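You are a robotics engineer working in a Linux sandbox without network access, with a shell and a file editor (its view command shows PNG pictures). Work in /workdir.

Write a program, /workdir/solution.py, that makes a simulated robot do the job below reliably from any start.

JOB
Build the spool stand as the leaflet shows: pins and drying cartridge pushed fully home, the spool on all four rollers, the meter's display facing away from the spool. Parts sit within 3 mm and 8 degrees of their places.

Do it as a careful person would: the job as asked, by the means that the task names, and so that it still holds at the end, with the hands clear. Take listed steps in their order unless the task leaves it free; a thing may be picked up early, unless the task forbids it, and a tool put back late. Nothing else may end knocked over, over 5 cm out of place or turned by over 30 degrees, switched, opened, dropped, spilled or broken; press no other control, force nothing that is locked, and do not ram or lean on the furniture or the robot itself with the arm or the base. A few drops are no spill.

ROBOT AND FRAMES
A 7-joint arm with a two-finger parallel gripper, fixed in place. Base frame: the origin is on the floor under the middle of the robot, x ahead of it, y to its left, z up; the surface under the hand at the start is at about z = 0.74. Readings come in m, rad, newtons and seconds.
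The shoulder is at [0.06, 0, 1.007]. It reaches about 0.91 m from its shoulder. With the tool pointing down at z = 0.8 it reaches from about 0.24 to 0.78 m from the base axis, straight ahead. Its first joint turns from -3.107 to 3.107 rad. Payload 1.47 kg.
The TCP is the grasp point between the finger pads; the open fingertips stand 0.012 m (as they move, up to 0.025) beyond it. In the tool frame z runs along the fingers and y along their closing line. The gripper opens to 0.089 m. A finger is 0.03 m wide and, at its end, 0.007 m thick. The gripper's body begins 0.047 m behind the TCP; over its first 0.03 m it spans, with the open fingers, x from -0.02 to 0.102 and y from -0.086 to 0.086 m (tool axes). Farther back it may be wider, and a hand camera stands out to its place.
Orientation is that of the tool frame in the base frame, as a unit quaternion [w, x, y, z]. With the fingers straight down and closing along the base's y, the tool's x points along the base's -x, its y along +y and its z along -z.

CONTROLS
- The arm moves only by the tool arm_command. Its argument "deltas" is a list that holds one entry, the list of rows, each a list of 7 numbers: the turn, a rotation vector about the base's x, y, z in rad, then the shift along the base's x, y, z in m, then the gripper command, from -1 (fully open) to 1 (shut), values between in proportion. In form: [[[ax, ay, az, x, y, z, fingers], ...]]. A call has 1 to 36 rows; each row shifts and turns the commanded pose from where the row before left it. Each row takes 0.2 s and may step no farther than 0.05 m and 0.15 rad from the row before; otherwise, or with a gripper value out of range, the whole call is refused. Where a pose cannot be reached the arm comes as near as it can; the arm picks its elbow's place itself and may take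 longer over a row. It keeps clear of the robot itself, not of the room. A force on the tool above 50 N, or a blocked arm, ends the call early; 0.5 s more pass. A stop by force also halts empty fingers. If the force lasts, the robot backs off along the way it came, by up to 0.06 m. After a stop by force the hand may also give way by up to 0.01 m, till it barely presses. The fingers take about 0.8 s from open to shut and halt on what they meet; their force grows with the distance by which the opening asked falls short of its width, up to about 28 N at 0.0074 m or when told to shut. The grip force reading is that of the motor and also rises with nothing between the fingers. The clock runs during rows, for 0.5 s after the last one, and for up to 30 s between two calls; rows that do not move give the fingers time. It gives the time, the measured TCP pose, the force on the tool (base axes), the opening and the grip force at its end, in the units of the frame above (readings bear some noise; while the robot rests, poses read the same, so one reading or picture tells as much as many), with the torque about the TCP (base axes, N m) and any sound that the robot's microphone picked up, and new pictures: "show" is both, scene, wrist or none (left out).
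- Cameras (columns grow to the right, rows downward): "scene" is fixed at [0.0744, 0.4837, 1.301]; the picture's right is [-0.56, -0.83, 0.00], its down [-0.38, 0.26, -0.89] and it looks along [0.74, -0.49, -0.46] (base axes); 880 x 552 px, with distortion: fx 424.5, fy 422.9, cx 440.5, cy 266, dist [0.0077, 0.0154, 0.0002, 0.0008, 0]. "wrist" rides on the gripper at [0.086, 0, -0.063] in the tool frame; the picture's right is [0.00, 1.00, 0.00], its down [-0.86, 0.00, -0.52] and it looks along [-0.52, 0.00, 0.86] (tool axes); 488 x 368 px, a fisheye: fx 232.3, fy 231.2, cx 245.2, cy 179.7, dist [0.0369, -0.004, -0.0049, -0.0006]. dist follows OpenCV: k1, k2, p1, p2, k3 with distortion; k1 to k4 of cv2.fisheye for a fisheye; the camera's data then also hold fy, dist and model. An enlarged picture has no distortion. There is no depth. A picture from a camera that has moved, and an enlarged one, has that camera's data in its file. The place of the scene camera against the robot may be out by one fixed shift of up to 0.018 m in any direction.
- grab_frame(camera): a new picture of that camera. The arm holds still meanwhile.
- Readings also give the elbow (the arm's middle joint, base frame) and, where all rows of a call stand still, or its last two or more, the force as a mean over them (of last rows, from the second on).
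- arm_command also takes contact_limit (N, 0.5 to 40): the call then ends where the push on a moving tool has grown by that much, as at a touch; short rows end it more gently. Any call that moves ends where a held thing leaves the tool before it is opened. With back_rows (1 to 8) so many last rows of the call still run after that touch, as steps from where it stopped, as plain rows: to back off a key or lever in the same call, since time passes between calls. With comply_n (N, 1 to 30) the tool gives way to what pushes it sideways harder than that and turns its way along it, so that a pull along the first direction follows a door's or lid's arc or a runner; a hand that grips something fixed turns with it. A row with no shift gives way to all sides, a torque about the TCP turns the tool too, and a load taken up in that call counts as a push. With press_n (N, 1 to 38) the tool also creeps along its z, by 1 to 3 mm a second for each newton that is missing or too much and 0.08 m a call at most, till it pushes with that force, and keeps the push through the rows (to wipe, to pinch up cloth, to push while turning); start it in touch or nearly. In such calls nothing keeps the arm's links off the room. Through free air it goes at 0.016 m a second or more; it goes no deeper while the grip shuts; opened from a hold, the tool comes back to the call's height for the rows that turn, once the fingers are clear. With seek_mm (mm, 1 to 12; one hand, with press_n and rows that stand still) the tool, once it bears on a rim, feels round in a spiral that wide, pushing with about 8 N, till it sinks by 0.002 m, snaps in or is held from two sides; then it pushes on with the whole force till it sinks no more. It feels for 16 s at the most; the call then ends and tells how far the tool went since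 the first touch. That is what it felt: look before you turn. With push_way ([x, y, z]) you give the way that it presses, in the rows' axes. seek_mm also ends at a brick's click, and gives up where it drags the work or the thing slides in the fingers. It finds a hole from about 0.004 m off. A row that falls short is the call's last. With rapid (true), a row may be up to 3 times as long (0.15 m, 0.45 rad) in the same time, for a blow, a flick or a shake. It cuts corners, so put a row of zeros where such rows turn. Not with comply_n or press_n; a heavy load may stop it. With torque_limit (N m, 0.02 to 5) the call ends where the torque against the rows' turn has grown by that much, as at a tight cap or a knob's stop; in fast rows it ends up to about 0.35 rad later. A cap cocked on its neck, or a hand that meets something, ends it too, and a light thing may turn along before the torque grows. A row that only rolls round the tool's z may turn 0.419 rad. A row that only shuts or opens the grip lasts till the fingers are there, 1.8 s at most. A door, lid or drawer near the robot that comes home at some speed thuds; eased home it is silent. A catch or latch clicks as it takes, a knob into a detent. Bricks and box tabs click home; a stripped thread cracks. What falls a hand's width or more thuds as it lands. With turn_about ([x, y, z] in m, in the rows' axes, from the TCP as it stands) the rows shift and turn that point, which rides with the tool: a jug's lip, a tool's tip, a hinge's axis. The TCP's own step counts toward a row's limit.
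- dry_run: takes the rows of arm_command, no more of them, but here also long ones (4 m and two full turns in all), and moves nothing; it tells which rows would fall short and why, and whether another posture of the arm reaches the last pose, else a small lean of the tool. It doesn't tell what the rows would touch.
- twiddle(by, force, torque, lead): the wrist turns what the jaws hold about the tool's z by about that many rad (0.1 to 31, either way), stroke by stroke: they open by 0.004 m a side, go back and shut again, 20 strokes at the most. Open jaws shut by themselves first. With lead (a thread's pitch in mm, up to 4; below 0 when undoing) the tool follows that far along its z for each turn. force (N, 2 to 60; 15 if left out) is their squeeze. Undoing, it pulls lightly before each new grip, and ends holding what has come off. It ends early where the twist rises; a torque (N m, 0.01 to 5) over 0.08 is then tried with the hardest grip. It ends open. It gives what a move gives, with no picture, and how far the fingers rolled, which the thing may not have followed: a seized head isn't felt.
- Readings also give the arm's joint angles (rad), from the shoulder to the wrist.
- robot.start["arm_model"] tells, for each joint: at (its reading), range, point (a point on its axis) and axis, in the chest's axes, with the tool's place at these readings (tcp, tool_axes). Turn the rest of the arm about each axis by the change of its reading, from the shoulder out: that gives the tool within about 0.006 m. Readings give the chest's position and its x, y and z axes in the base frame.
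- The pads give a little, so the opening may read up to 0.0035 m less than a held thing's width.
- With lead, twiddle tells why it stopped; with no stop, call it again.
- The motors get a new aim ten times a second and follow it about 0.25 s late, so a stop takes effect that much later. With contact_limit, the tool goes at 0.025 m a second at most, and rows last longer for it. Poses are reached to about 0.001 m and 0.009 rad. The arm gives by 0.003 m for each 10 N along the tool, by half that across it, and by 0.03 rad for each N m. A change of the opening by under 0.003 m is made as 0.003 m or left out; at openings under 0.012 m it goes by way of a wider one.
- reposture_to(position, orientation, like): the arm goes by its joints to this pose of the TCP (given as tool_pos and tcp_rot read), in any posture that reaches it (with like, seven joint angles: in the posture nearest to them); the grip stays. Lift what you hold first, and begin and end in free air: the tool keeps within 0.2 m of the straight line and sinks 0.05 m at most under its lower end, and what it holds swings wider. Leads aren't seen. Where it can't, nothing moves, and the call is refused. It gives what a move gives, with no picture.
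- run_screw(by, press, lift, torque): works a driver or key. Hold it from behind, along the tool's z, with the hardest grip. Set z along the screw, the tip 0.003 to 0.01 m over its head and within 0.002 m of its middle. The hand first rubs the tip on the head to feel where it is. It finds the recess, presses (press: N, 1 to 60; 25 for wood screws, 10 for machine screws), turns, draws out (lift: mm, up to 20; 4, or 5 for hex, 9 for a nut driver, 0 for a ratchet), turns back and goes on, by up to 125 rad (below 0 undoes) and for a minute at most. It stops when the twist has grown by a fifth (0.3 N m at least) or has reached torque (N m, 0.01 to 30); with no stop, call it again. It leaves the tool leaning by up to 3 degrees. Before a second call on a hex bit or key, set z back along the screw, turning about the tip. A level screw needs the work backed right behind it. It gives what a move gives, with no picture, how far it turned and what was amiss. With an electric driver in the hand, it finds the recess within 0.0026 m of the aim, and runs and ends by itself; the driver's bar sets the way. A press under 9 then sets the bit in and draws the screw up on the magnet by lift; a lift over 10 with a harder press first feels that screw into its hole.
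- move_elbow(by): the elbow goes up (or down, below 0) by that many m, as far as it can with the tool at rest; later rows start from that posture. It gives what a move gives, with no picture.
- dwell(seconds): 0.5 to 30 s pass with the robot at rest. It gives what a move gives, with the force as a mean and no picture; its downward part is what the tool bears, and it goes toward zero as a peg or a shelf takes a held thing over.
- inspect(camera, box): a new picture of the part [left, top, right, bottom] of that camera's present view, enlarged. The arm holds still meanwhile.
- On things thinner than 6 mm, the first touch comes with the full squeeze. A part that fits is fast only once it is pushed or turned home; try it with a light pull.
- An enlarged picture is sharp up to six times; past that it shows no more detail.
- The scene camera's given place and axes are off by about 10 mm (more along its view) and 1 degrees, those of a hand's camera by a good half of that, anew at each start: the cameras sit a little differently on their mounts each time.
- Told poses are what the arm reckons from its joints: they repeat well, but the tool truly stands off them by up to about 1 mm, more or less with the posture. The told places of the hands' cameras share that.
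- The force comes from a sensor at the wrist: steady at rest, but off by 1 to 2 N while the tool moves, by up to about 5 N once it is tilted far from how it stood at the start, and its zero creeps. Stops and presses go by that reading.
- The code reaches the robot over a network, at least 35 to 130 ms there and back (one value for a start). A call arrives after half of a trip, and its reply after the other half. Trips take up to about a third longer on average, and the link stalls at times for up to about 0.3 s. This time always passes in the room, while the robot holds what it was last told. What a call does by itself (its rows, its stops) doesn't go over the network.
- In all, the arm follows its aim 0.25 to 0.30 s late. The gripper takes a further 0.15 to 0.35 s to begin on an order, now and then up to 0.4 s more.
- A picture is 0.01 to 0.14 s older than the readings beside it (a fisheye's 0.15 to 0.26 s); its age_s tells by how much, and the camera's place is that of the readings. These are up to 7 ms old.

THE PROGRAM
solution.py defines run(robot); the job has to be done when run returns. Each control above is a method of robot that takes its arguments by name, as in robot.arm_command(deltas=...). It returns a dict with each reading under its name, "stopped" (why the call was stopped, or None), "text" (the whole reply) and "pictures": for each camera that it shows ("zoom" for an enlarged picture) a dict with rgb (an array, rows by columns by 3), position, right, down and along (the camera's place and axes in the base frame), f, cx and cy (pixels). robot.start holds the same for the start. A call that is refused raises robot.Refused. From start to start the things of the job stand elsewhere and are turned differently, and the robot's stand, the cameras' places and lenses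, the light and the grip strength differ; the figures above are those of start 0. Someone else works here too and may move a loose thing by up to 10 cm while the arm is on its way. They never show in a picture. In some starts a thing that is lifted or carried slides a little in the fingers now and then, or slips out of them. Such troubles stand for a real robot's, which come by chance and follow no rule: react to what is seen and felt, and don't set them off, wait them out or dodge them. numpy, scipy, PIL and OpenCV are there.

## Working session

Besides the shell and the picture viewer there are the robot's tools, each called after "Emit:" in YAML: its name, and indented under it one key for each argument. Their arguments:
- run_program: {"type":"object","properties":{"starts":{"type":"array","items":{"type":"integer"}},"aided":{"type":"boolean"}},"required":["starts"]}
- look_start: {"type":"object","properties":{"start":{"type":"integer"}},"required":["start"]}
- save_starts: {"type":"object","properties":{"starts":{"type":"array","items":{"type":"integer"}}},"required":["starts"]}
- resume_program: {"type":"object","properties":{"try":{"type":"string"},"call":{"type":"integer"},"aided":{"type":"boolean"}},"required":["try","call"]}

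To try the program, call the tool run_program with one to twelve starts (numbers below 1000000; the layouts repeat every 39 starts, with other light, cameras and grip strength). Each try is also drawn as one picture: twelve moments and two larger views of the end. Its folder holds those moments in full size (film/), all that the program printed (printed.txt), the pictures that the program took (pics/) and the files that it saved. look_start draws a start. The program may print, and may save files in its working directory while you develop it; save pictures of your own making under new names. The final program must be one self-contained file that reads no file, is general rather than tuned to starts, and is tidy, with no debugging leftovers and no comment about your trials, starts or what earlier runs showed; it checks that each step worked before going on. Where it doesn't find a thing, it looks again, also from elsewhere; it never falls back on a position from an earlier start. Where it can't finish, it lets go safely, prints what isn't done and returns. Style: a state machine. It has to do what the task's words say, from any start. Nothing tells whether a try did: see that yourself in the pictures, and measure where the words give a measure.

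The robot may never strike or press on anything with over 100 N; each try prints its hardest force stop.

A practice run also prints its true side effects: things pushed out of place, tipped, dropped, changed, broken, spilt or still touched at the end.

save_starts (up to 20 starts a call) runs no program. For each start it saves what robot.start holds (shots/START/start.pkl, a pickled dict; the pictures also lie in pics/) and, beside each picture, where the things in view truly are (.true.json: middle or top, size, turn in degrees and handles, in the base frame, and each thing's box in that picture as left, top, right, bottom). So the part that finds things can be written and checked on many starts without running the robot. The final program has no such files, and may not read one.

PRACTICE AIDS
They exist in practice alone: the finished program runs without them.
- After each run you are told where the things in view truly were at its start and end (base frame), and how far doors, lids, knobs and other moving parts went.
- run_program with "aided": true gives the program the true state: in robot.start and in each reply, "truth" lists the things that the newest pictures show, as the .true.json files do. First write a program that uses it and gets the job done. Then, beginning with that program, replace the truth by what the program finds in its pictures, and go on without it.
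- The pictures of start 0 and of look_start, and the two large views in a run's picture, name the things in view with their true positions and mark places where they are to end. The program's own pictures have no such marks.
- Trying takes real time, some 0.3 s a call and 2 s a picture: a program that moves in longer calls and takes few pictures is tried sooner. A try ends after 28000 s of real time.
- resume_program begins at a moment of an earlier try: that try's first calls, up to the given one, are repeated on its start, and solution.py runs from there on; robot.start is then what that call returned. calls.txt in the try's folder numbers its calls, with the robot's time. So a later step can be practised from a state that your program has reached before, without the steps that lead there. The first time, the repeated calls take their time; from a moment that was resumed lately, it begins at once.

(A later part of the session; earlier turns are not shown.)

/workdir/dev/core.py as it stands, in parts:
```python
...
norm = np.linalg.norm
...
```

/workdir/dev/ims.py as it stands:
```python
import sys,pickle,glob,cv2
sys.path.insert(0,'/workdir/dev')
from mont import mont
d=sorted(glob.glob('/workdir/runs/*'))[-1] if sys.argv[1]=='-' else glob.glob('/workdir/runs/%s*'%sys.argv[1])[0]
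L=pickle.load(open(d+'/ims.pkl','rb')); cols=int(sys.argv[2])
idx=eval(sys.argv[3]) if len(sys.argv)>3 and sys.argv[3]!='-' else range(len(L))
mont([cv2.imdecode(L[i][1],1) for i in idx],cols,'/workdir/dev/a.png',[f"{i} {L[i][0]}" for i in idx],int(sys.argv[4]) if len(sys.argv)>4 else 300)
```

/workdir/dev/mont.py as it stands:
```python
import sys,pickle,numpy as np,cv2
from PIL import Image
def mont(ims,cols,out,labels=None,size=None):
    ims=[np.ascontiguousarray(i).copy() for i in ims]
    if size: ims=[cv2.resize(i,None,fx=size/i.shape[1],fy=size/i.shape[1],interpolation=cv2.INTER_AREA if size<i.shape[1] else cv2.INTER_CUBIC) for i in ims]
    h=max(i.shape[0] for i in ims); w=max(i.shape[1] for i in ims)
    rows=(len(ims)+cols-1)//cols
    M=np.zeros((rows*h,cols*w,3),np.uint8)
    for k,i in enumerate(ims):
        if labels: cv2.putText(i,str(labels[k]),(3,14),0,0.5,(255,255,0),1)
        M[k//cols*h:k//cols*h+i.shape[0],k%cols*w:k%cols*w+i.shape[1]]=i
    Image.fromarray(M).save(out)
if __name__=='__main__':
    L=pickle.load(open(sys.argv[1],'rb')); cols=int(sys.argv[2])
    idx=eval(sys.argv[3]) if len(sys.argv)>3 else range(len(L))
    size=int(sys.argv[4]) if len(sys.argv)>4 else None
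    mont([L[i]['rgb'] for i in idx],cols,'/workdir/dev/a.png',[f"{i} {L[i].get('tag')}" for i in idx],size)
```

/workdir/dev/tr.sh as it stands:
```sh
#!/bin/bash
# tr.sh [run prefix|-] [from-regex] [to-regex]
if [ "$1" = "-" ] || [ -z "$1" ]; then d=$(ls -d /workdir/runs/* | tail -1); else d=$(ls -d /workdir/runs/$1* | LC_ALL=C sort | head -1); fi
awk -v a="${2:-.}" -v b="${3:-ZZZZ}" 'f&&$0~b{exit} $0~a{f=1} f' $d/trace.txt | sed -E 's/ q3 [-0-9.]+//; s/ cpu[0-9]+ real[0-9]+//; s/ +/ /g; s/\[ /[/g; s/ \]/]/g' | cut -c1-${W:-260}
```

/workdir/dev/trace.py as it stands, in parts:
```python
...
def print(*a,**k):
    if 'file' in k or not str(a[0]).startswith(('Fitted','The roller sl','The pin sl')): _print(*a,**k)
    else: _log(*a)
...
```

```bash
cd /workdir; W=170 dev/tr.sh 042_start327 "== reach guide" "== reach meter" | cut -c1-200 | head -120
```

```text
== reach guide c289
 c290 t544 1 [290.1 406.2 862.2] e [-0.3 0.5 -0.1] 7 F [-0.1, 0.0, -0.3] w24.1/0 q7 -0.4 
 c291 t549 20 [665.9 269. 868.6] e [-0.2 -0.1 -0.1] 4 F [0.0, -0.3, -0.1] w24.1/0 q7 1.3 
 #151 refit guide [665.8 267.9 781.5] [0. 0. 132.1] d [-0.3 -1.3 -0. -0. 0. 132.5] m1.05 s0.86 c0.90 seen0.87 = 1.31
== grasp guide c292
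 c293 t552 6 [665.5 268.3 818.5] e [-0.3 0.4 -0.2] 10 F [0.1, -0.3, 0.0] w24.1/0 q7 1.2 
 c294 t554 1 [665.5 268.3 818.6] e [-0.3 0.4 -0.1] 6 F [0.0, -0.2, 0.0] w11.8/18 q7 1.3 
== lift guide c294 held [0. -0. 37.2] [180. 0. 180.]
 c295 t555 4 [665.6 268.8 838.8] e [-0.2 0.9 0.1] 6 F [0.2, -0.4, -0.1] w11.8/18 q7 1.3 
 #152 sight_held guide [665.5 268.6 801.] [-0.5 0.2 132.2] d [-0.2 -0.1 -0.6 4.2 -3.9 -3.1] m1.06 s0.74 c0.75 seen0.56 = 1.11
 #153 sight_held guide [664.6 270. 799.8] [-1.3 -0.3 131.9] d [-0.3 0.3 -1.8 -5.6 -32.1 -8.9] m1.51 s0.85 c0.88 seen0.56 = 1.29
== carry guide c296 held [-1.7 0. 39.] [178.9 0.5 -179.5]
 c297 t563 29 [358.7 543.7 854.8] e [-0.7 0.7 -0.3] 6 F [0.1, -0.5, -0.2] w11.8/17 q7 1.2 
 c298 t564 2 [359.4 543.5 851.6] e [0. 0.5 0.2] 6 F [-0.2, -0.4, 0.0] w11.8/18 q7 1.2 
== align guide c298 held [-1.7 0. 39.] [178.9 0.5 -179.5]
 #154 sight_held guide [358.2 542.8 812.7] [-0. 0.3 175.7] d [0. 0. 0.1 0.1 -1.8 -0.9] m1.08 s0.85 c0.77 seen0.55 = 1.23
 #155 sight_base base [321.6 468. 740.] [0. 0. 175.7] d [-0.7 0.3 0. -0.1 -0.1 -0.2] m1.36 s0.86 c0.93 seen0.45 = 1.33
 c301 t566 2 [358.2 543.6 844.3] e [-0.6 0.4 -0.2] 8 F [0.1, -0.1, -0.1] w11.8/18 q7 1.2 
 #156 sight_held guide [357. 542.9 805.4] [-0.1 0.5 175.6] d [0.1 0. 0. 0.7 -2.3 -0.8] m1.05 s0.87 c0.71 seen0.55 = 1.23
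 #157 sight_base base [321.5 468. 740.] [0. 0. 175.6] d [-0.2 0. 0. -0.3 -0.2 -0.6] m1.01 s0.87 c0.93 seen0.32 = 1.34
== lower_in guide c302 held [-1.6 0. 38.9] [178.8 0.3 -179.4]
 c303 t567 3 [358.4 543.7 841.2] e [-0.3 0.4 -0.3] 10 F [0.1, -0.1, 0.0] w11.8/18 q7 1.2 
 c304 t569 12 [358.1 544.1 836.3] e [-0.6 0.8 -0.1] 6 F [-1.4, 0.0, 0.6] w11.8/18 q7 1.2 STOP
 c305 t571 9 [358.4 543.9 836.4] e [-0.3 0.6 0.] 4 F [-0.6, -0.1, 0.7] w11.8/18 q7 1.2 STOP
 c306 t572 8 [358. 543.9 836.] e [-0.7 0.6 -0.] 4 F [-0.4, -0.5, 0.4] w11.8/17 q7 1.2 STOP
 c307 t574 9 [358.3 544.1 835.8] e [-0.4 0.8 -0.] 4 F [-1.2, 0.2, 0.5] w11.8/18 q7 1.2 STOP
 #158 sight_base base [321.6 467.6 740.1] [0. 0. 175.6] d [0.1 -0.4 0.1 -0.5 -0. -36.] m0.70 s0.88 c1.00 seen0.29 = 1.38
 #159 sight_held guide [356.9 543.6 797.1] [0.2 -0. 175.7] d [0.1 0.1 0.2 -7.7 1.9 0.6] m0.56 s0.63 c0.52 seen0.45 = 0.89
 #160 sight_held guide [354.7 543.8 797.8] [0.8 -6.3 175.6] d [0.6 0.1 0.7 -14.3 42.4 1.8] m0.89 s0.89 c0.69 seen0.46 = 1.24
 c309 t576 3 [358.7 543.5 851.1] e [0. 0.2 0.5] 5 F [-0.2, -0.3, -0.1] w11.8/17 q7 1.2 
== carry guide c309 held [-3.8 -0.1 38.] [179.8 6.7 -179.5]
 c310 t577 4 [356.5 542.8 854.7] e [-0.3 0.7 0.3] 7 F [0.1, -0.1, -0.2] w11.8/18 q7 1.3 
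 c311 t578 2 [356.9 542.8 850.6] e [0.1 0.7 -0.1] 5 F [0.1, -0.4, 0.0] w11.8/18 q7 1.3 
== align guide c311 held [-3.8 -0.1 38.] [179.8 6.7 -179.5]
 #161 sight_held guide [357.7 542.7 812.4] [0. 0.2 175.7] d [0. 0. -0. -0.9 0.1 -0.] m1.13 s0.78 c0.80 seen0.54 = 1.18
 #162 sight_held guide [357.5 542.8 812.2] [0. 0.1 175.7] d [1.1 -0. -0.2 -3.3 -33.7 0.4] m1.31 s0.77 c0.80 seen0.55 = 1.17
 #163 sight_held guide [359.3 542.3 811.4] [1. 6.2 175.3] d [1.6 -0.4 -1.1 -26.2 -103.7 -7.6] m1.24 s0.86 c0.70 seen0.57 = 1.21
 #164 sight_base base [321.9 468. 740.1] [0. 0. 175.7] d [0.3 0.5 0.1 -0.2 0. -32.8] m0.85 s0.83 c0.94 seen0.43 = 1.30
 c314 t582 2 [356.8 543. 843.] e [-0.1 0.4 -0.7] 4 F [0.1, -0.4, 0.2] w11.8/17 q7 1.3 
 #165 sight_held guide [357.6 543. 804.8] [0. 0.2 175.8] d [0. 0. -0. 0.3 -0.5 0.4] m1.14 s0.76 c0.79 seen0.55 = 1.16
 #166 sight_held guide [357.5 543. 804.7] [0. 0.3 175.8] d [1.2 -0. -0.2 -2. -36.4 1.] m1.29 s0.76 c0.79 seen0.55 = 1.16
 #167 sight_held guide [359.3 542.5 803.9] [1. 6.4 175.7] d [-2.2 -0.2 -1.3 -18.5 -1.6 -3.] m1.34 s0.91 c0.64 seen0.58 = 1.22
 #168 sight_base base [321.7 467.9 740.] [0. 0. 175.6] d [-0.2 -0.1 0. -0.3 -0.2 -36.6] m0.73 s0.84 c0.93 seen0.30 = 1.30
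== lower_in guide c315 held [-3.8 -0.2 38.] [179.9 6.6 -179.5]
 c316 t586 3 [357. 543.3 840.] e [0.2 0.9 -0.6] 6 F [0.0, -0.5, 0.1] w11.8/17 q7 1.3 
 c317 t588 12 [356.6 543.4 836.8] e [-0.2 1. -0.] 6 F [0.1, -0.5, 0.5] w11.8/17 q7 1.3 STOP
 c318 t589 10 [356.5 543.4 836.8] e [-0.3 1. -0.] 6 F [-0.1, -0.6, 0.5] w11.8/18 q7 1.3 STOP
 c319 t607 3 [354.9 543.9 835.1] e [-1.9 1.5 -1.7] 26 F [-0.8, -2.6, 6.4] w11.8/17 q7 1.4 the tool went since the first touch: [-0.0016, 0.0003, -0.0016]
 c320 t608 7 [354.9 544. 835.1] e [0. 0.1 0.] 8 F [-0.2, -0.6, 1.0] w11.8/18 q7 1.3 STOP
 c321 t610 9 [354.1 544.9 834.9] e [-0.8 1. -0.] 19 F [-0.2, -1.1, 0.8] w11.8/18 q7 1.3 STOP
 #169 sight_base base [321.9 468.3 740.] [0. 0. 175.6] d [0.2 0.4 -0. -0.2 0. 34.5] m0.67 s0.85 c0.89 seen0.28 = 1.29
 #170 sight_held guide [354.6 545.1 797.8] [-0.2 0.7 175.2] d [-0.4 0.1 1.1 -1.7 -6. 0.1] m1.16 s0.88 c0.74 seen0.45 = 1.26
 c323 t611 3 [353.7 543.8 849.6] e [-1.2 -0.1 0.1] 19 F [-0.1, -0.5, 0.1] w11.8/18 q7 1.3 
== carry guide c323 held [-4.1 -0.2 36.9] [179.9 6.3 -179.5]
 c324 t613 4 [356.8 543.4 853.3] e [-0.9 0.7 0.1] 18 F [-0.2, -0.4, 0.3] w11.8/18 q7 1.3 
 c325 t614 2 [356.4 543.1 849.2] e [-1.3 0.4 -0.3] 18 F [-0.3, -0.5, 0.2] w11.8/18 q7 1.3 
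== align guide c325 held [-4.1 -0.2 36.9] [179.9 6.3 -179.5]
 #171 sight_held guide [356.2 543.1 812.2] [0.1 -0.2 176.6] d [-0. -0. 0.1 -0.3 -0.7 0.] m1.11 s0.76 c0.78 seen0.54 = 1.15
 #172 sight_held guide [355.9 543.2 812.] [0.1 -0.4 176.7] d [1. -0. -0.1 -1.3 -32. 1.2] m1.29 s0.74 c0.79 seen0.54 = 1.14
 #173 sight_held guide [357.4 542.9 810.2] [1. 7.2 176.3] d [1.1 -0.3 -1.9 -24.3 -128.8 -7.3] m1.23 s0.80 c0.69 seen0.55 = 1.14
 #174 sight_base base [321.8 468.1 739.9] [-0. 0. 175.6] d [-0.1 -0.3 -0.1 0. -0.2 0.8] m1.27 s0.82 c0.93 seen0.42 = 1.28
 c328 t618 2 [355.8 542.4 841.8] e [-1.8 -0.1 -0.6] 18 F [-0.1, -0.3, 0.2] w11.8/17 q7 1.3 
 #175 sight_held guide [355.6 542.5 804.8] [0.1 -0.2 176.6] d [0. 0. 0. 0.7 -0.6 0.5] m1.13 s0.76 c0.79 seen0.54 = 1.15
 #176 sight_held guide [355.5 542.5 804.8] [0. -0.4 176.7] d [1.2 -0. -0. 0.2 -31.4 1.4] m1.29 s0.76 c0.79 seen0.54 = 1.15
 #177 sight_held guide [356.8 542.1 802.9] [1. 7.1 176.3] d [1.2 -0.3 -1.9 -23. -125.8 -6.5] m1.30 s0.82 c0.67 seen0.55 = 1.15
 #178 sight_base base [321.5 468. 740.] [0. 0. 175.5] d [-0.3 -0.1 0. -0.2 -0.1 33.2] m0.73 s0.85 c0.96 seen0.29 = 1.33
== lower_in guide c329 held [-4.1 -0.2 36.8] [179.9 6.2 -179.5]
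 c330 t622 3 [356.2 542.8 838.9] e [-1.3 0.5 -0.6] 19 F [-0.1, -0.4, 0.3] w11.8/17 q7 1.3 
 c331 t624 12 [356.2 543.1 835.4] e [-1.3 0.8 -0.] 19 F [-0.2, -0.3, 0.7] w11.8/18 q7 1.3 STOP
 c332 t626 9 [356.3 543.1 835.5] e [-1.2 0.8 0.1] 19 F [-0.1, -0.2, 0.4] w11.8/18 q7 1.3 STOP
 c333 t643 3 [356.7 544.7 834.3] e [-0.8 2.4 -1.1] 13 F [-1.9, -3.1, 8.1] w11.8/18 q7 1.3 the tool went since the first touch: [0.0004, 0.0013, -0.0011]
 c334 t644 7 [356.5 544.8 834.3] e [-0.2 0.1 0.] 14 F [-0.2, -0.7, 1.0] w11.8/18 q7 1.3 STOP
 c335 t646 9 [356.2 544.6 834.2] e [-0.5 -0.1 0.1] 14 F [-0.1, -0.5, 0.7] w11.8/18 q7 1.3 STOP
 #179 sight_base base [321.8 468.3 740.] [0. 0. 175.6] d [0.3 0.3 0. -0.4 -0.1 -33.5] m0.67 s0.85 c1.00 seen0.28 = 1.35
 #180 sight_held guide [355.6 544.6 798.1] [0.3 0. 175.6] d [-0.3 0. 0.9 -2.4 -4.1 -0.2] m1.07 s0.88 c0.73 seen0.44 = 1.25
 c337 t648 3 [356.6 543.8 848.1] e [-0.1 -0.9 -0.4] 14 F [0.1, -0.3, -0.1] w11.8/18 q7 1.3 
== carry guide c337 held [-4.3 -0.2 35.8] [-180. 6. -179.5]
 c338 t649 4 [358.2 541.8 852.1] e [0. -0.8 -0.2] 10 F [0.1, -0.4, 0.2] w11.8/18 q7 1.3 
 c339 t650 2 [357.8 541.9 848.7] e [-0.4 -0.7 0.1] 9 F [0.1, -0.3, 0.1] w11.8/17 q7 1.3 
== align guide c339 held [-4.3 -0.2 35.8] [-180. 6. -179.5]
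 #181 sight_held guide [357.4 542.2 812.6] [-0.2 0.3 176.1] d [-0. -0. 0. 0.2 -0.1 -0.1] m1.17 s0.75 c0.80 seen0.53 = 1.15
 #182 sight_held guide [359. 541.8 811.8] [0.7 6. 175.7] d [-0.9 -0.3 -0.9 -18.9 -29.4 -9.1] m1.39 s0.88 c0.70 seen0.54 = 1.23
== carry guide c340 held [-2.8 0.1 36.8] [-179. 0.2 -179.1]
== set_down guide c340 held [-2.8 0.1 36.8] [-179. 0.2 -179.1]
 c341 t656 20 [192.6 368.7 829.6] e [-0.1 -0.8 0.1] 16 F [-0.1, -0.3, 0.0] w11.8/18 q7 1.2 
 c342 t659 14 [192.8 369. 811.1] e [0.1 -0.5 0.1] 16 F [0.1, -0.2, 0.6] w11.8/18 q7 1.2 STOP
 c343 t661 1 [192.8 369. 811.1] e [0.1 -0.5 0.1] 16 F [0.1, -0.4, 0.0] w24.4/0 q7 1.2 
 c344 t662 6 [191.9 367.9 861.1] e [-0.6 -0.7 0.1] 16 F [0.1, -0.3, 0.3] w24.4/0 q7 1.2 
== survey guide c344
 c345 t668 24 [46.1 448.7 1095.1] e [-0. -0.9 0.2] 14 F [-0.2, -1.2, 0.9] w24.4/0 q7 0.1 
 c347 t671 9 [256.2 371.6 1095.1] e [0.2 -0.9 0.2] 14 F [-0.1, -1.5, 1.0] w24.4/0 q7 0.2 
 c349 t673 9 [403.7 203.6 1094.7] e [0.5 -0.6 -0.2] 15 F [-0.1, -1.1, 1.3] w24.4/0 q7 0.3 
 #183 find_base base [320.4 468.9 740.] [-0. -0. 176.3] d [12.4 -5.1 -0. 0.2 0.2 -65.1] m1.01 s0.69 c0.90 seen1.00 = 1.14
 leaflet [510. 610. 740.] [0. 0. -52.]
 c351 t680 13 [211.4 412. 1094.8] e [-0.3 -0.6 -0.1] 13 F [0.3, -0.2, 0.3] w24.4/0 q7 0.1 
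 c352 t687 5 [211.6 411.5 939.1] e [-0.1 -1.1 0.1] 13 F [-0.1, -0.3, 0.0] w24.1/0 q7 0.1 
 #187 identify guide [191.7 368.6 775.6] [-0.4 0.4 1.9] d [-0.6 -1.1 -1.4 -8.2 5.6 -68.2] m1.18 s0.92 c0.92 seen1.00 = 1.38
 settled False stored False others [(1.38, 36), (1.36, 37), (1.35, 38), (1.19, 37)]
 c354 t697 11 [158.1 405.1 939.3] e [-0.4 -0.8 0.3] 12 F [0.2, -0.4, 0.2] w24.4/0 q7 -1.0 
 #188 identify guide [192. 369.3 776.2] [-0. 0. 1.8] d [0. -0.2 -0.4 -0.2 -0. -38.5] m1.55 s0.81 c0.80 seen1.00 = 1.20
 settled True stored False others [(1.2, 36), (0.68, 39), (0.59, 39), (0.37, 11)]
== choose guide c355
== draw_base guide c355
== choose guide c355
== reach guide c355
 c356 t709 1 [158.2 405. 939.3] e [-0.3 -0.9 0.3] 12 F [0.2, -0.4, 0.1] w24.4/0 q7 -1.0 
 c357 t714 19 [192.2 368.5 939.] e [0.2 -0.8 -0.] 14 F [0.1, -0.4, 0.1] w24.4/0 q7 1.1 
 c358 t717 3 [191.9 368.8 863.1] e [-0.1 -0.5 -0.3] 16 F [0.1, -0.5, 0.2] w24.4/0 q7 1.2 
 #189 refit guide [192.1 369.2 776.2] [-0. 0. 1.3] d [0.1 -0.1 -0. -0. 0. 131.1] m1.04 s0.81 c0.90 seen1.00 = 1.25
== grasp guide c359
 c360 t721 5 [191.6 368.3 813.7] e [-0.5 -0.9 0.3] 15 F [0.2, -0.4, 0.2] w24.4/0 q7 1.2 
 c361 t722 1 [191.6 368.2 813.6] e [-0.5 -1. 0.2] 15 F [0.3, -0.4, 0.2] w11.8/18 q7 1.2 
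== lift guide c361 held [-0. 0. 37.2] [180. 0. 0.]
 c362 t724 4 [192. 368.6 833.6] e [-0.1 -0.6 0.2] 15 F [0.0, -0.4, 0.1] w11.8/18 q7 1.2 
 #190 sight_held guide [192.1 368.8 795.9] [1.2 -0.2 2.1] d [0.1 -0. -0.5 16.2 -1.4 0.7] m0.91 s0.70 c0.71 seen0.56 = 1.06
 #191 sight_held guide [191.6 368.9 795.9] [1.5 0.9 2.2] d [-0.4 0.1 -0.5 20.4 17.1 2.8] m1.20 s0.87 c0.83 seen0.55 = 1.28
== carry guide c363 held [-0.4 -0.1 37.7] [-178.8 -0.9 -0.2]
 c364 t729 21 [357.6 542.8 853.9] e [0.1 -0.7 -0.] 13 F [0.1, -0.4, 0.0] w11.8/17 q7 1.2 
 c365 t730 2 [357.3 542.6 849.9] e [-0.2 -0.9 -0.2] 13 F [0.2, -0.4, 0.0] w11.8/17 q7 1.2 
== align guide c365 held [-0.4 -0.1 37.7] [-178.8 -0.9 -0.2]
```

```bash
cd /workdir; python3 dev/ims.py 042_start327 4 "[151,152,153,154,156,159,160,161,163,167,170,182]" 400 && echo ok
```

```text
ok
```

View /workdir/dev/a.png

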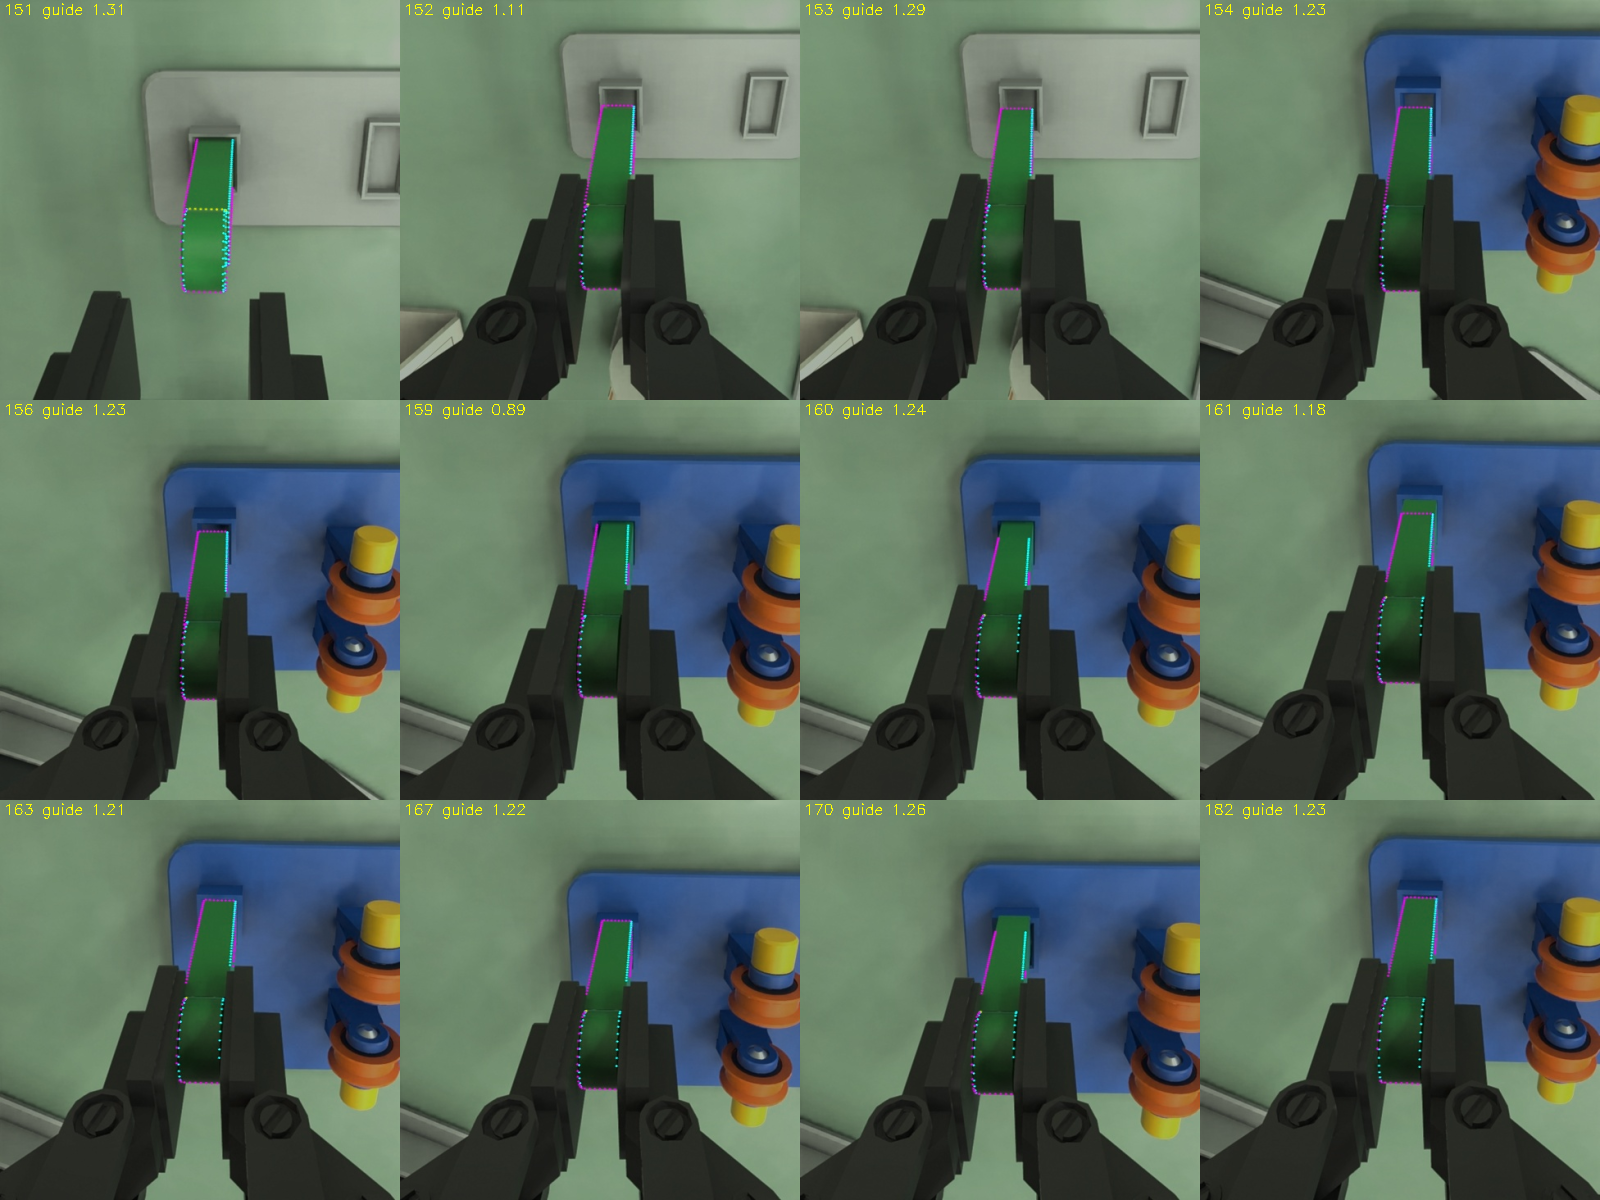

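```bash
cd /workdir; cat > dev/t61.py <<'E'
import glob,re,sys,numpy as np
# changes of the held pose of more than 1.5 mm or 2.5 deg between states
for d in sorted(sum((glob.glob('/workdir/runs/%s*'%r) for r in sys.argv[1:]),[])):
    prev=None; out=[]
    for l in open(d+'/trace.txt'):
        m=re.match(r'== (\w+) (.*?) c(\d+) .*?(held \[(.*?)\] \[(.*?)\])?$',l.strip())
        if not m: continue
        if not m.group(4): prev=None; continue
        p=np.array(m.group(5).split(),float); a=np.array(m.group(6).split(),float)
        if prev is not None:
            dp=p-prev[0]; da=(a-prev[1]+180)%360-180
            if np.linalg.norm(dp)>1.5 or (abs(da).max()>2.5 and 'roller' not in m.group(2)):
                out.append(f"   {m.group(2)} in {prev[2]} c{m.group(3)} d{np.round(dp,1)} {np.round(da,1)} -> {m.group(1)}")
        prev=p,a,m.group(1)
    print(d[-12:]); print('\n'.join(out[:9]))
E
python3 dev/t61.py 036 042
```

```text
036_start123

036_start140

036_start141
   meter in lower_in c314 d[-0.7  0.2  3.3] [ 0.6 -3.6 -0.5] -> carry
   meter in align c317 d[-0.3 -0.2  6.1] [-0.4  2.8 -0.1] -> carry
   cartridge in align c365 d[-0.6  0.2  1.9] [ 0.  -2.9  0. ] -> slide_in
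036_start142
   meter in lift c317 d[-1.7 -0.9  1.3] [-0.7 -0.1 -0.5] -> carry
036_start143
   meter in lift c294 d[-1.4 -0.2  0.8] [-0.6 -0.5 -0.2] -> carry
036_start144

036_start146
   cartridge in align c347 d[-1.   0.   1.2] [ 0.  -0.9 -0.1] -> slide_in
036_start147
   meter in lift c302 d[-1.5 -0.3  0.6] [-0.8 -0.7  0. ] -> carry
   cartridge in slide_in c358 d[-1.1  0.1  2.3] [-0.1 -2.9  0.3] -> release
036_start148

036_start151

036_start152
   cartridge in align c355 d[-0.8  0.   1.5] [ 0.  -1.4 -0.1] -> slide_in
036_start155
   roller 1 in lower_in c74 d[-0.5  0.  -3.1] [  0.1 -20.8  -0.5] -> carry
   roller 2 in lower_in c103 d[-0.3 -0.1 -3.3] [0.  0.3 0.1] -> release
   meter in lift c329 d[-1.8 -0.2  1.7] [-0.5 -0.3 -0.1] -> carry
042_start144
   roller 3 in align c211 d[-2.6  0.   5.6] [ 0.   3.6 -0.1] -> carry
   pin 1 in align c274 d[-2.1  0.1  3.7] [ 0.  -2.5 -0.3] -> carry
   pin 1 in align c280 d[ 1.3 -0.1  0.7] [ 0.  -8.1  0.2] -> carry
   pin 3 in align c680 d[-2.8  0.   1.7] [ 0.  -2.1 -0.1] -> survey
042_start146
   guide in lower_in c286 d[-3.2 -0.1 -0.5] [-0.8  5.1 -0.4] -> release
   meter in lift c297 d[-1.4 -0.1  1.8] [ 0.  -0.5  0. ] -> carry
   cartridge in align c347 d[-2.1  0.1  0.3] [ 0.1  3.9 -0.4] -> slide_in
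   cartridge in slide_in c351 d[1.3 0.  0.7] [ 0.  -4.6  0. ] -> carry
042_start155

042_start259
   meter in lift c328 d[-1.2  0.7  0.8] [ 0.2 -0.8  0.8] -> carry
042_start313
   meter in lift c306 d[-1.3  0.2  0.8] [ 0.4 -0.5  0.1] -> carry
042_start314
   roller 4 in lower_in c153 d[-0.1  0.  -3.2] [ 0.4 47.   1. ] -> carry
042_start316
   roller 1 in lower_in c105 d[-0.2  0.  -2.3] [0.  0.9 0.1] -> release
   roller 2 in lower_in c126 d[-0.2  0.  -2.3] [0.  0.3 0. ] -> release
042_start319
   meter in align c322 d[-0.7 -0.1 -1.5] [0.1 4.3 0.1] -> lower_in
042_start321
   meter in align c298 d[20.8 -0.1 12.8] [-0.1  8.5 -0.1] -> carry
   meter in align c326 d[-0.1 -0.1  2.6] [-0.1 -0.4  0. ] -> lower_in
042_start324
   roller 2 in align c86 d[-0.1  0.  -1.9] [0.  0.8 0.1] -> lower_in
   guide in lower_in c292 d[-1.7  0.3  0.7] [0.6 3.7 0.4] -> carry
   guide in align c295 d[3.  0.1 5. ] [ 0.3 -7.6 -0.1] -> carry
   guide in lower_in c306 d[-0.3  0.1  1.5] [0.4 2.4 0.2] -> release
   cartridge in align c366 d[0.1 0.  2.2] [-0.1 -4.6  0.2] -> slide_in
042_start327
   guide in lift c296 d[-1.7  0.   1.8] [-1.1  0.5  0.5] -> carry
   guide in lower_in c309 d[-2.2 -0.1 -0.9] [ 1.   6.4 -0.1] -> carry
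   guide in align c340 d[1.5 0.3 1. ] [ 1.  -5.8  0.4] -> carry
042_start344
   guide in lift c283 d[-1.2 -0.3  1.6] [1.3 0.3 0. ] -> carry
   meter in lift c318 d[-1.4 -0.8  1.3] [-0.8 -0.4 -0.4] -> carry
   cartridge in align c396 d[-0.8 -0.1  2.5] [ 0.1 -3.2 -0.2] -> slide_in
   cartridge in slide_in c405 d[ 1.9  0.  -1.5] [ 0.  -0.4  0. ] -> release
```

```bash
cd /workdir; W=170 dev/tr.sh 042_start321 "== reach meter" "== set_down meter"; W=170 dev/tr.sh 042_start324 "== grasp guide" "== release guide";  W=170 dev/tr.sh 036_start141 "== grasp meter" "== release meter"
```

```text
== reach meter c288
 c289 t541 1 [324.4 318.7 874.6] e [0.4 0.1 -0.4] 5 F [0.0, 0.5, -0.1] w24.3/0 q7 0.4 
 c290 t546 22 [535.2 266.4 875.1] e [0.6 0.3 0.1] 7 F [-0.1, 0.4, 0.0] w24.3/0 q7 2.5 
 c291 t549 3 [534.1 266.6 827.7] e [-0.5 0.5 -0.3] 8 F [0.1, 0.4, 0.1] w24.3/0 q7 2.5 
 #153 refit meter [535.7 266.3 754.9] [-0. 0. -122.3] d [1.2 0.2 0.1 0.2 -0.1 0.6] m1.53 s0.93 c1.00 seen1.00 = 1.42
== grasp meter c292
 c293 t552 5 [536. 266.8 778.3] e [0.2 0.6 0.2] 8 F [0.3, 0.4, 0.0] w24.3/0 q7 2.4 
 c294 t553 1 [536. 266.8 778.5] e [0.2 0.6 0.4] 8 F [0.3, 0.4, 0.0] w14.1/17 q7 2.4 
== lift meter c294 held [-0. 0. 23.2] [180. 0. 0.]
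 c295 t555 4 [536. 266.8 797.9] e [0.2 0.6 -0.2] 7 F [0.0, 0.2, -0.1] w14.1/18 q7 2.5 
 #154 sight_held meter [536.2 266.4 774.3] [-0.3 0.3 -122.] d [0.3 -0.4 -0.3 10.5 -4. 6.8] m1.36 s0.78 c1.00 seen0.74 = 1.28
 #155 sight_held meter [536.4 266.4 774.3] [-0.4 0.5 -122.] d [0.9 0.4 -0.4 44.8 -22.8 6.7] m1.24 s0.70 c1.00 seen0.84 = 1.20
 #156 sight_held meter [536.4 266.5 774.2] [-0.4 0.6 -122.] d [0.6 -0.2 5.5 16.4 -4.1 6.9] m1.32 s0.70 c1.00 seen0.85 = 1.20
== carry meter c296 held [0.1 -0.5 23.6] [179.9 -0.6 -0.4]
 c297 t563 25 [373.1 348.3 811.9] e [0.1 0.3 0.6] 7 F [-0.6, 0.4, 1.5] w14.1/16 q7 0.4 
== align meter c297 held [0.1 -0.5 23.6] [179.9 -0.6 -0.4]
 #157 sight_held meter [373.2 349.5 787.7] [-0.3 0. 29.1] d [-0. 0.5 -0.7 -7.9 0.5 4.5] m0.20 s0.39 c0.49 seen0.86 = 0.63
 #158 sight_held meter [370.9 348.5 785.9] [-1.3 2. 29.] d [-2.4 -0.5 -2.4 -38.7 21.6 2.5] m0.22 s0.50 c0.48 seen0.84 = 0.74
 #159 sight_held meter [391.6 359.2 775.8] [-0. -8.7 28.9] d [15.6 8.6 -6.7 20.6 -38.3 2.] m1.28 s0.84 c1.00 seen0.84 = 1.34
== carry meter c298 held [20.9 -0.6 36.4] [179.8 7.9 -0.5]
== grasp guide c274
 c275 t514 5 [475.5 -355.6 818.5] e [-0.9 -0.2 -0.1] 3 F [0.0, -0.7, 0.3] w24.4/0 q7 0.4 
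 c276 t515 1 [475.6 -355.6 818.4] e [-0.8 -0.2 -0.2] 3 F [0.1, -0.7, 0.3] w12.0/17 q7 0.4 
== lift guide c276 held [-0. 0. 37.2] [180. 0. 180.]
 c277 t516 4 [475.8 -356. 838.5] e [-0.6 -0.6 -0.1] 8 F [-0.1, -0.7, 0.0] w12.0/18 q7 0.4 
 #152 sight_held guide [475.4 -355.9 801.3] [-0.9 -0. 104.4] d [-0.2 0.1 -0. 3.6 -19.9 -1.8] m0.83 s0.87 c0.77 seen0.72 = 1.26
== carry guide c278 held [-0.1 0.2 37.2] [178.8 -0.1 -179.9]
 c279 t522 25 [513.3 4.1 853.3] e [-0.2 -0.5 -0.1] 4 F [-0.1, -0.7, 0.0] w12.0/17 q7 1.0 
 c280 t523 2 [513.5 4.5 849.8] e [-0. -0.1 0.1] 4 F [-0.1, -0.7, -0.1] w12.0/17 q7 1.0 
== align guide c280 held [-0.1 0.2 37.2] [178.8 -0.1 -179.9]
 #153 sight_held guide [512.4 4.1 812.6] [0. 0. 122.1] d [-0.1 0. -0. 1.9 -2.4 -0.3] m1.06 s0.86 c0.68 seen0.70 = 1.20
 #154 sight_base base [430.7 -10. 740.] [-0. 0. 122.1] d [-0.6 1.2 0. -0. -0.1 0.7] m1.45 s0.78 c0.88 seen0.54 = 1.22
 c283 t525 2 [512.4 5.6 842.9] e [-0.6 -0.3 0.1] 2 F [-0.1, -0.7, 0.0] w12.0/17 q7 1.0 
 #155 sight_held guide [511.3 5.2 805.6] [0. 0. 122.1] d [0. 0. -0. 0.7 -0.5 0.4] m1.02 s0.88 c0.60 seen0.71 = 1.19
 #156 sight_base base [430.5 -9.8 740.2] [-0. 0. 122.] d [-0.2 0.2 0.2 0. -0.2 33.2] m0.79 s0.85 c0.96 seen0.33 = 1.33
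== lower_in guide c284 held [-0.2 0.2 37.3] [178.6 -0. -179.9]
 c285 t527 3 [512.6 5.1 839.9] e [-0.2 -0.8 -0.1] 3 F [0.0, -0.8, 0.0] w12.0/17 q7 1.0 
 c286 t528 12 [513.5 5.6 835.9] e [0.7 -0.3 -0.] 5 F [0.3, -0.6, 0.4] w10.8/16 q7 1.0 STOP
 c287 t530 9 [513.4 5.7 835.9] e [0.6 -0.2 -0.] 6 F [0.7, -0.5, 0.4] w10.8/17 q7 1.0 STOP
 c288 t547 3 [511.6 7.7 834.6] e [-1.2 1.8 -1.3] 18 F [2.7, -5.7, 6.4] w11.2/16 q7 1.0 the tool went since the first touch: [-0.0015, 0.0021, -0.0009]
 c289 t548 7 [512.1 8.2 834.7] e [0.5 0.5 0.1] 10 F [1.1, -0.4, 0.4] w10.8/16 q7 1.0 STOP
 c290 t550 9 [512.6 8.1 834.7] e [1. 0.4 0.1] 6 F [1.3, -0.8, 0.2] w10.8/16 q7 1.0 STOP
 #157 sight_base base [430.9 -10.1 740.2] [-0. 0. 121.1] d [0.3 -0.3 0.2 0. -0.1 19.8] m0.91 s0.88 c0.98 seen0.32 = 1.38
 #158 sight_held guide [511.8 7.4 797.4] [-0.3 0.7 121.4] d [-0. -0. -0. 0.7 -0.9 -0.5] m0.88 s0.37 c0.45 seen0.61 = 0.60
 #159 sight_held guide [510.7 8.7 796.7] [0.3 -3. 121.] d [-0.5 0.2 -0.7 21.5 23.6 -6.4] m1.19 s0.65 c0.69 seen0.64 = 0.99
 #160 sight_held guide [505.6 17.4 788.6] [0.5 -39.7 120.4] d [5.1 -8.5 -8.4 152.4 99.1 -0.8] m1.29 s0.64 c0.95 seen0.71 = 1.11
 c292 t553 3 [511.6 8.2 849.9] e [0. 0.5 -0.6] 6 F [-0.1, -0.9, 0.0] w10.8/16 q7 1.0 
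== carry guide c292 held [-1.9 0.5 38.] [179.2 3.7 -179.5]
 c293 t555 4 [513.3 5. 854.2] e [0.4 0. -0.2] 6 F [-0.1, -0.8, -0.1] w10.8/16 q7 1.1 
 c294 t556 2 [513.2 5.1 850.8] e [0.3 0.1 0.1] 8 F [0.0, -0.6, 0.1] w10.8/16 q7 1.1 
== align guide c294 held [-1.9 0.5 38.] [179.2 3.7 -179.5]
 #161 sight_held guide [512.4 4.2 812.7] [0. -0.4 121.] d [0. -0. -0.1 1. -1.6 0.4] m1.17 s0.58 c0.75 seen0.70 = 0.95
 #162 sight_held guide [514. 1.3 808.] [0.5 7.2 121.2] d [0.3 -0.7 -4.9 -56.6 -27.1 1.3] m1.33 s0.88 c0.77 seen0.72 = 1.27
== carry guide c295 held [1.1 0.6 43.] [179.5 -3.9 -179.6]
 c296 t558 6 [514.5 2.9 859.2] e [0.5 -0.1 -0.1] 5 F [-0.1, -0.8, 0.0] w10.8/16 q7 0.9 
 c297 t559 2 [514.7 3.1 855.6] e [0.7 0.1 -0.] 5 F [0.0, -0.9, -0.1] w10.8/16 q7 0.9 
== align guide c297 held [1.1 0.6 43.] [179.5 -3.9 -179.6]
 #163 sight_held guide [512.8 4.3 812.6] [0.1 -0.3 121.2] d [-0. 0. -0.1 -0.4 1.3 0.6] m1.00 s0.85 c0.63 seen0.72 = 1.17
 #164 sight_base base [430.7 -10.1 740.] [0. 0. 121.2] d [-0.1 -0. 0. -0.2 0. -33.1] m0.86 s0.81 c0.94 seen0.54 = 1.28
 c300 t561 2 [513.8 3.1 848.4] e [0. 0. -0.2] 6 F [0.0, -0.8, 0.1] w10.8/16 q7 0.9 
 #165 sight_held guide [511.9 4.3 805.2] [0.1 -0.3 121.2] d [-0. 0. -0.1 0.2 0.2 0.7] m1.01 s0.84 c0.54 seen0.71 = 1.11
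 #166 sight_base base [430.5 -10. 740.] [0. 0. 121.2] d [-0.3 0.1 -0. -0.2 -0.1 -1.1] m1.10 s0.84 c1.00 seen0.34 = 1.34
== lower_in guide c301 held [1.1 0.6 43.2] [179.5 -3.8 -179.7]
 c302 t563 3 [514.2 3.1 845.6] e [0.6 0. -0.1] 6 F [-0.1, -0.8, -0.1] w10.8/16 q7 0.9 
 c303 t564 12 [514.5 2.9 844.4] e [0.9 -0.2 0.] 6 F [0.0, -1.1, 0.2] w10.8/16 q7 0.9 STOP
 c304 t565 11 [514.5 2.9 844.4] e [0.9 -0.2 0.] 6 F [0.0, -1.1, 0.2] w10.8/16 q7 0.9 STOP
 c305 t583 3 [513.3 3.8 833.1] e [0. 0. 0.] 0 F [1.2, -5.3, 5.5] w11.2/16 q7 0.9 STOP the tool went since the first touch: [-0.0012, 0.0006, -0.0012]
 #167 sight_base base [430.5 -10.9 740.1] [0. -0. 121.] d [-0. -0.9 0.1 0. 0.2 -2.6] m0.96 s0.87 c0.98 seen0.30 = 1.36
 #168 sight_held guide [511.7 4.5 789.8] [0.2 0.4 120.5] d [-0.1 -0. -0.1 -1.5 4.2 -0.6] m1.14 s0.78 c0.73 seen0.60 = 1.15
 #169 sight_held guide [511.5 4.9 788.5] [0.4 -2. 120.4] d [0.4 -1. -1.5 3.4 9.5 -2.2] m1.43 s0.94 c0.77 seen0.58 = 1.33
== grasp meter c299
 c300 t578 6 [308.1 -87.7 779.2] e [-0.5 -0.5 -0.4] 2 F [-0.3, -0.2, 0.2] w24.4/0 q7 -0.7 
 c301 t579 1 [308.1 -87.7 779.2] e [-0.5 -0.5 -0.4] 2 F [-0.3, 0.0, 0.2] w14.0/18 q7 -0.7 
== lift meter c301 held [0. -0. 23.2] [180. 0. 0.]
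 c302 t580 4 [309.1 -87.4 799.2] e [0.5 -0.2 -0.4] 1 F [0.1, -0.2, 0.2] w14.0/18 q7 -0.7 
 #157 sight_held meter [309.2 -87.9 775.6] [0.3 0.1 22.1] d [0.1 -0.5 -0.3 3.1 2.7 -4.1] m1.10 s0.68 c0.85 seen0.74 = 1.10
 #158 sight_held meter [308.7 -88.2 775.2] [0.3 0.5 21.9] d [0.3 -0.5 -0.8 14.2 -23.7 -7.2] m1.23 s0.77 c0.85 seen0.74 = 1.20
 #159 sight_held meter [308.7 -88.2 775.2] [0.3 0.5 21.9] d [1.8 0.2 -0.9 40.5 -88. -7.2] m1.11 s0.77 c0.85 seen0.74 = 1.20
== carry meter c303 held [-0.7 0.6 24.] [-179.8 -0.4 0.4]
 c304 t587 26 [583.8 93.4 811.5] e [0.5 0.1 -0.3] 4 F [-0.1, -0.5, -0.1] w14.0/18 q7 -0.6 
== align meter c304 held [-0.7 0.6 24.] [-179.8 -0.4 0.4]
 #160 sight_held meter [584.1 92.5 787.5] [-0.2 0.2 49.6] d [0. -0.1 0. -1.1 2.5 0.6] m0.95 s0.85 c0.83 seen0.74 = 1.26
 #161 sight_base base [506.7 121.2 740.1] [0. 0. 49.7] d [0.1 0.3 0.1 0. 0.1 -1.1] m1.06 s0.90 c0.98 seen0.33 = 1.39
 c307 t589 2 [583.9 93.4 804.1] e [0.7 -0.2 -0.5] 4 F [-0.3, -0.3, 0.1] w14.0/17 q7 -0.6 
 #162 sight_held meter [584.2 92.5 780.1] [-0.2 0.1 49.7] d [0. 0. 0. 0.9 -1. 0.4] m0.97 s0.86 c0.83 seen0.74 = 1.27
 #163 sight_base base [506.5 121. 740.1] [0. 0. 49.7] d [-0.2 -0.2 0.1 -0.1 0.1 0.4] m0.60 s0.92 c0.97 seen0.19 = 1.41
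== lower_in meter c308 held [-0.6 0.6 24.] [-179.7 -0.5 0.3]
 c309 t591 3 [583.8 93.4 801.1] e [0.8 0. -0.4] 3 F [-0.4, 0.3, 0.2] w14.0/15 q7 -0.6 
 c310 t593 9 [583.7 93.3 801.1] e [0.7 -0.1 0.] 3 F [-0.4, -0.1, 0.4] w14.0/15 q7 -0.6 STOP
 c311 t594 9 [583.8 93.4 801.1] e [0.8 0. 0.] 3 F [-0.3, -0.1, 0.7] w14.0/15 q7 -0.6 STOP
 c312 t611 3 [581.3 99.5 800.5] e [0. 0. 0.] 0 F [2.1, 0.1, 4.1] w14.0/15 q7 -0.6 STOP the tool went since the first touch: [-0.0026, 0.006, -0.0003]
 #164 sight_base base [503.3 122.7 740.1] [0. 0. 52.9] d [-3.2 1.8 0.1 -0. 0.1 19.6] m0.51 s0.94 c0.95 seen0.16 = 1.41
 #165 sight_held meter [582.3 99. 774.4] [0.1 -0.3 51.1] d [0.5 0.3 -2.2 4.1 4.9 1.2] m0.50 s0.59 c0.67 seen0.74 = 0.92
 #166 sight_held meter [581.5 98.2 773.2] [0.3 3.3 51.6] d [0.3 0.1 -3.3 -15.2 25.9 9.1] m0.67 s0.72 c0.65 seen0.69 = 1.05
 #167 sight_held meter [579.9 96.1 766.1] [0. 24.2 51.8] d [4.2 5. -12.6 -2.1 12.3 14.4] m0.76 s0.71 c0.79 seen0.72 = 1.10
 c314 t614 3 [579. 99. 811.3] e [-2.3 -0.5 -3.5] 13 F [-0.4, -0.4, -0.1] w14.0/15 q7 -0.7 
== carry meter c314 held [-1.3 0.8 27.3] [-179.1 -4.1 -0.2]
 c315 t615 4 [578. 99. 811.5] e [-2.3 0.2 -3.7] 12 F [-0.2, -0.3, 0.1] w14.0/15 q7 -0.7 
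 c316 t616 2 [580.7 98.5 815.] e [0.4 -0.3 0.2] 7 F [0.1, -0.5, 0.0] w14.0/15 q7 -0.7 
== align meter c316 held [-1.3 0.8 27.3] [-179.1 -4.1 -0.2]
 #168 sight_held meter [581.9 98.4 787.7] [0.4 -0. 52.7] d [-0. -0. -0. 0.1 0.7 -1.4] m0.39 s0.58 c0.75 seen0.78 = 0.96
 #169 sight_held meter [582. 98.6 781.6] [-0.2 -2.8 52.9] d [0.6 0.9 -6.1 61.1 -56.7 2.4] m0.81 s0.91 c0.83 seen0.78 = 1.33
== carry meter c317 held [-1.6 0.6 33.4] [-179.5 -1.3 -0.3]
 c318 t618 4 [581.4 99.3 821.6] e [0. -0.5 0.2] 3 F [-0.1, -0.3, 0.1] w14.0/16 q7 -0.7 
== align meter c318 held [-1.6 0.6 33.4] [-179.5 -1.3 -0.3]
 #170 sight_held meter [581.6 98.1 788.2] [0. -0. 52.9] d [-0. 0. 0. 0.2 -0.8 0.1] m1.09 s0.93 c0.84 seen0.78 = 1.35
 #171 sight_base base [501.6 122.9 740.] [0. 0. 52.4] d [-1.8 0.1 -0. -0.1 0.1 -7.1] m1.09 s0.86 c0.96 seen0.31 = 1.35
 c321 t620 2 [579.5 99.4 813.9] e [0. 0. 0.] 3 F [-0.1, -0.3, 0.2] w14.0/15 q7 -0.7 
 #172 sight_held meter [579.7 98.3 780.6] [0. -0. 52.4] d [0. 0.1 0.1 0.5 -1.1 -0.4] m1.10 s0.90 c0.81 seen0.79 = 1.31
 #173 sight_base base [501.7 122.8 740.1] [-0. 0. 52.5] d [0.2 -0.1 0.1 -0.3 0.2 -34.4] m0.60 s0.88 c0.97 seen0.21 = 1.37
== lower_in meter c322 held [-1.5 0.6 33.3] [-179.6 -1.3 -0.3]
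 c323 t622 3 [579.7 98.6 810.8] e [0. -0.6 -0.1] 4 F [0.2, -0.5, 0.1] w14.0/15 q7 -0.7 
 c324 t624 10 [579.7 98.6 806.5] e [0. -0.6 -0.] 3 F [-0.1, -0.4, 0.3] w14.0/15 q7 -0.7 STOP
 c325 t626 7 [579.8 98.4 800.5] e [0.1 -0.8 0.] 2 F [-0.3, -0.3, 0.4] w14.0/15 q7 -0.7 STOP
 #174 sight_base base [501.9 122.6 740.1] [-0. 0. 52.5] d [0.1 -0.1 0.1 -0.3 0.1 -35.1] m0.40 s0.98 c0.97 seen0.14 = 1.46
 #175 sight_held meter [580. 97.3 767.3] [0. -0. 52.4] d [0. 0. 0.1 -0.6 -0.1 -0.3] m1.03 s0.90 c0.78 seen0.72 = 1.28
```

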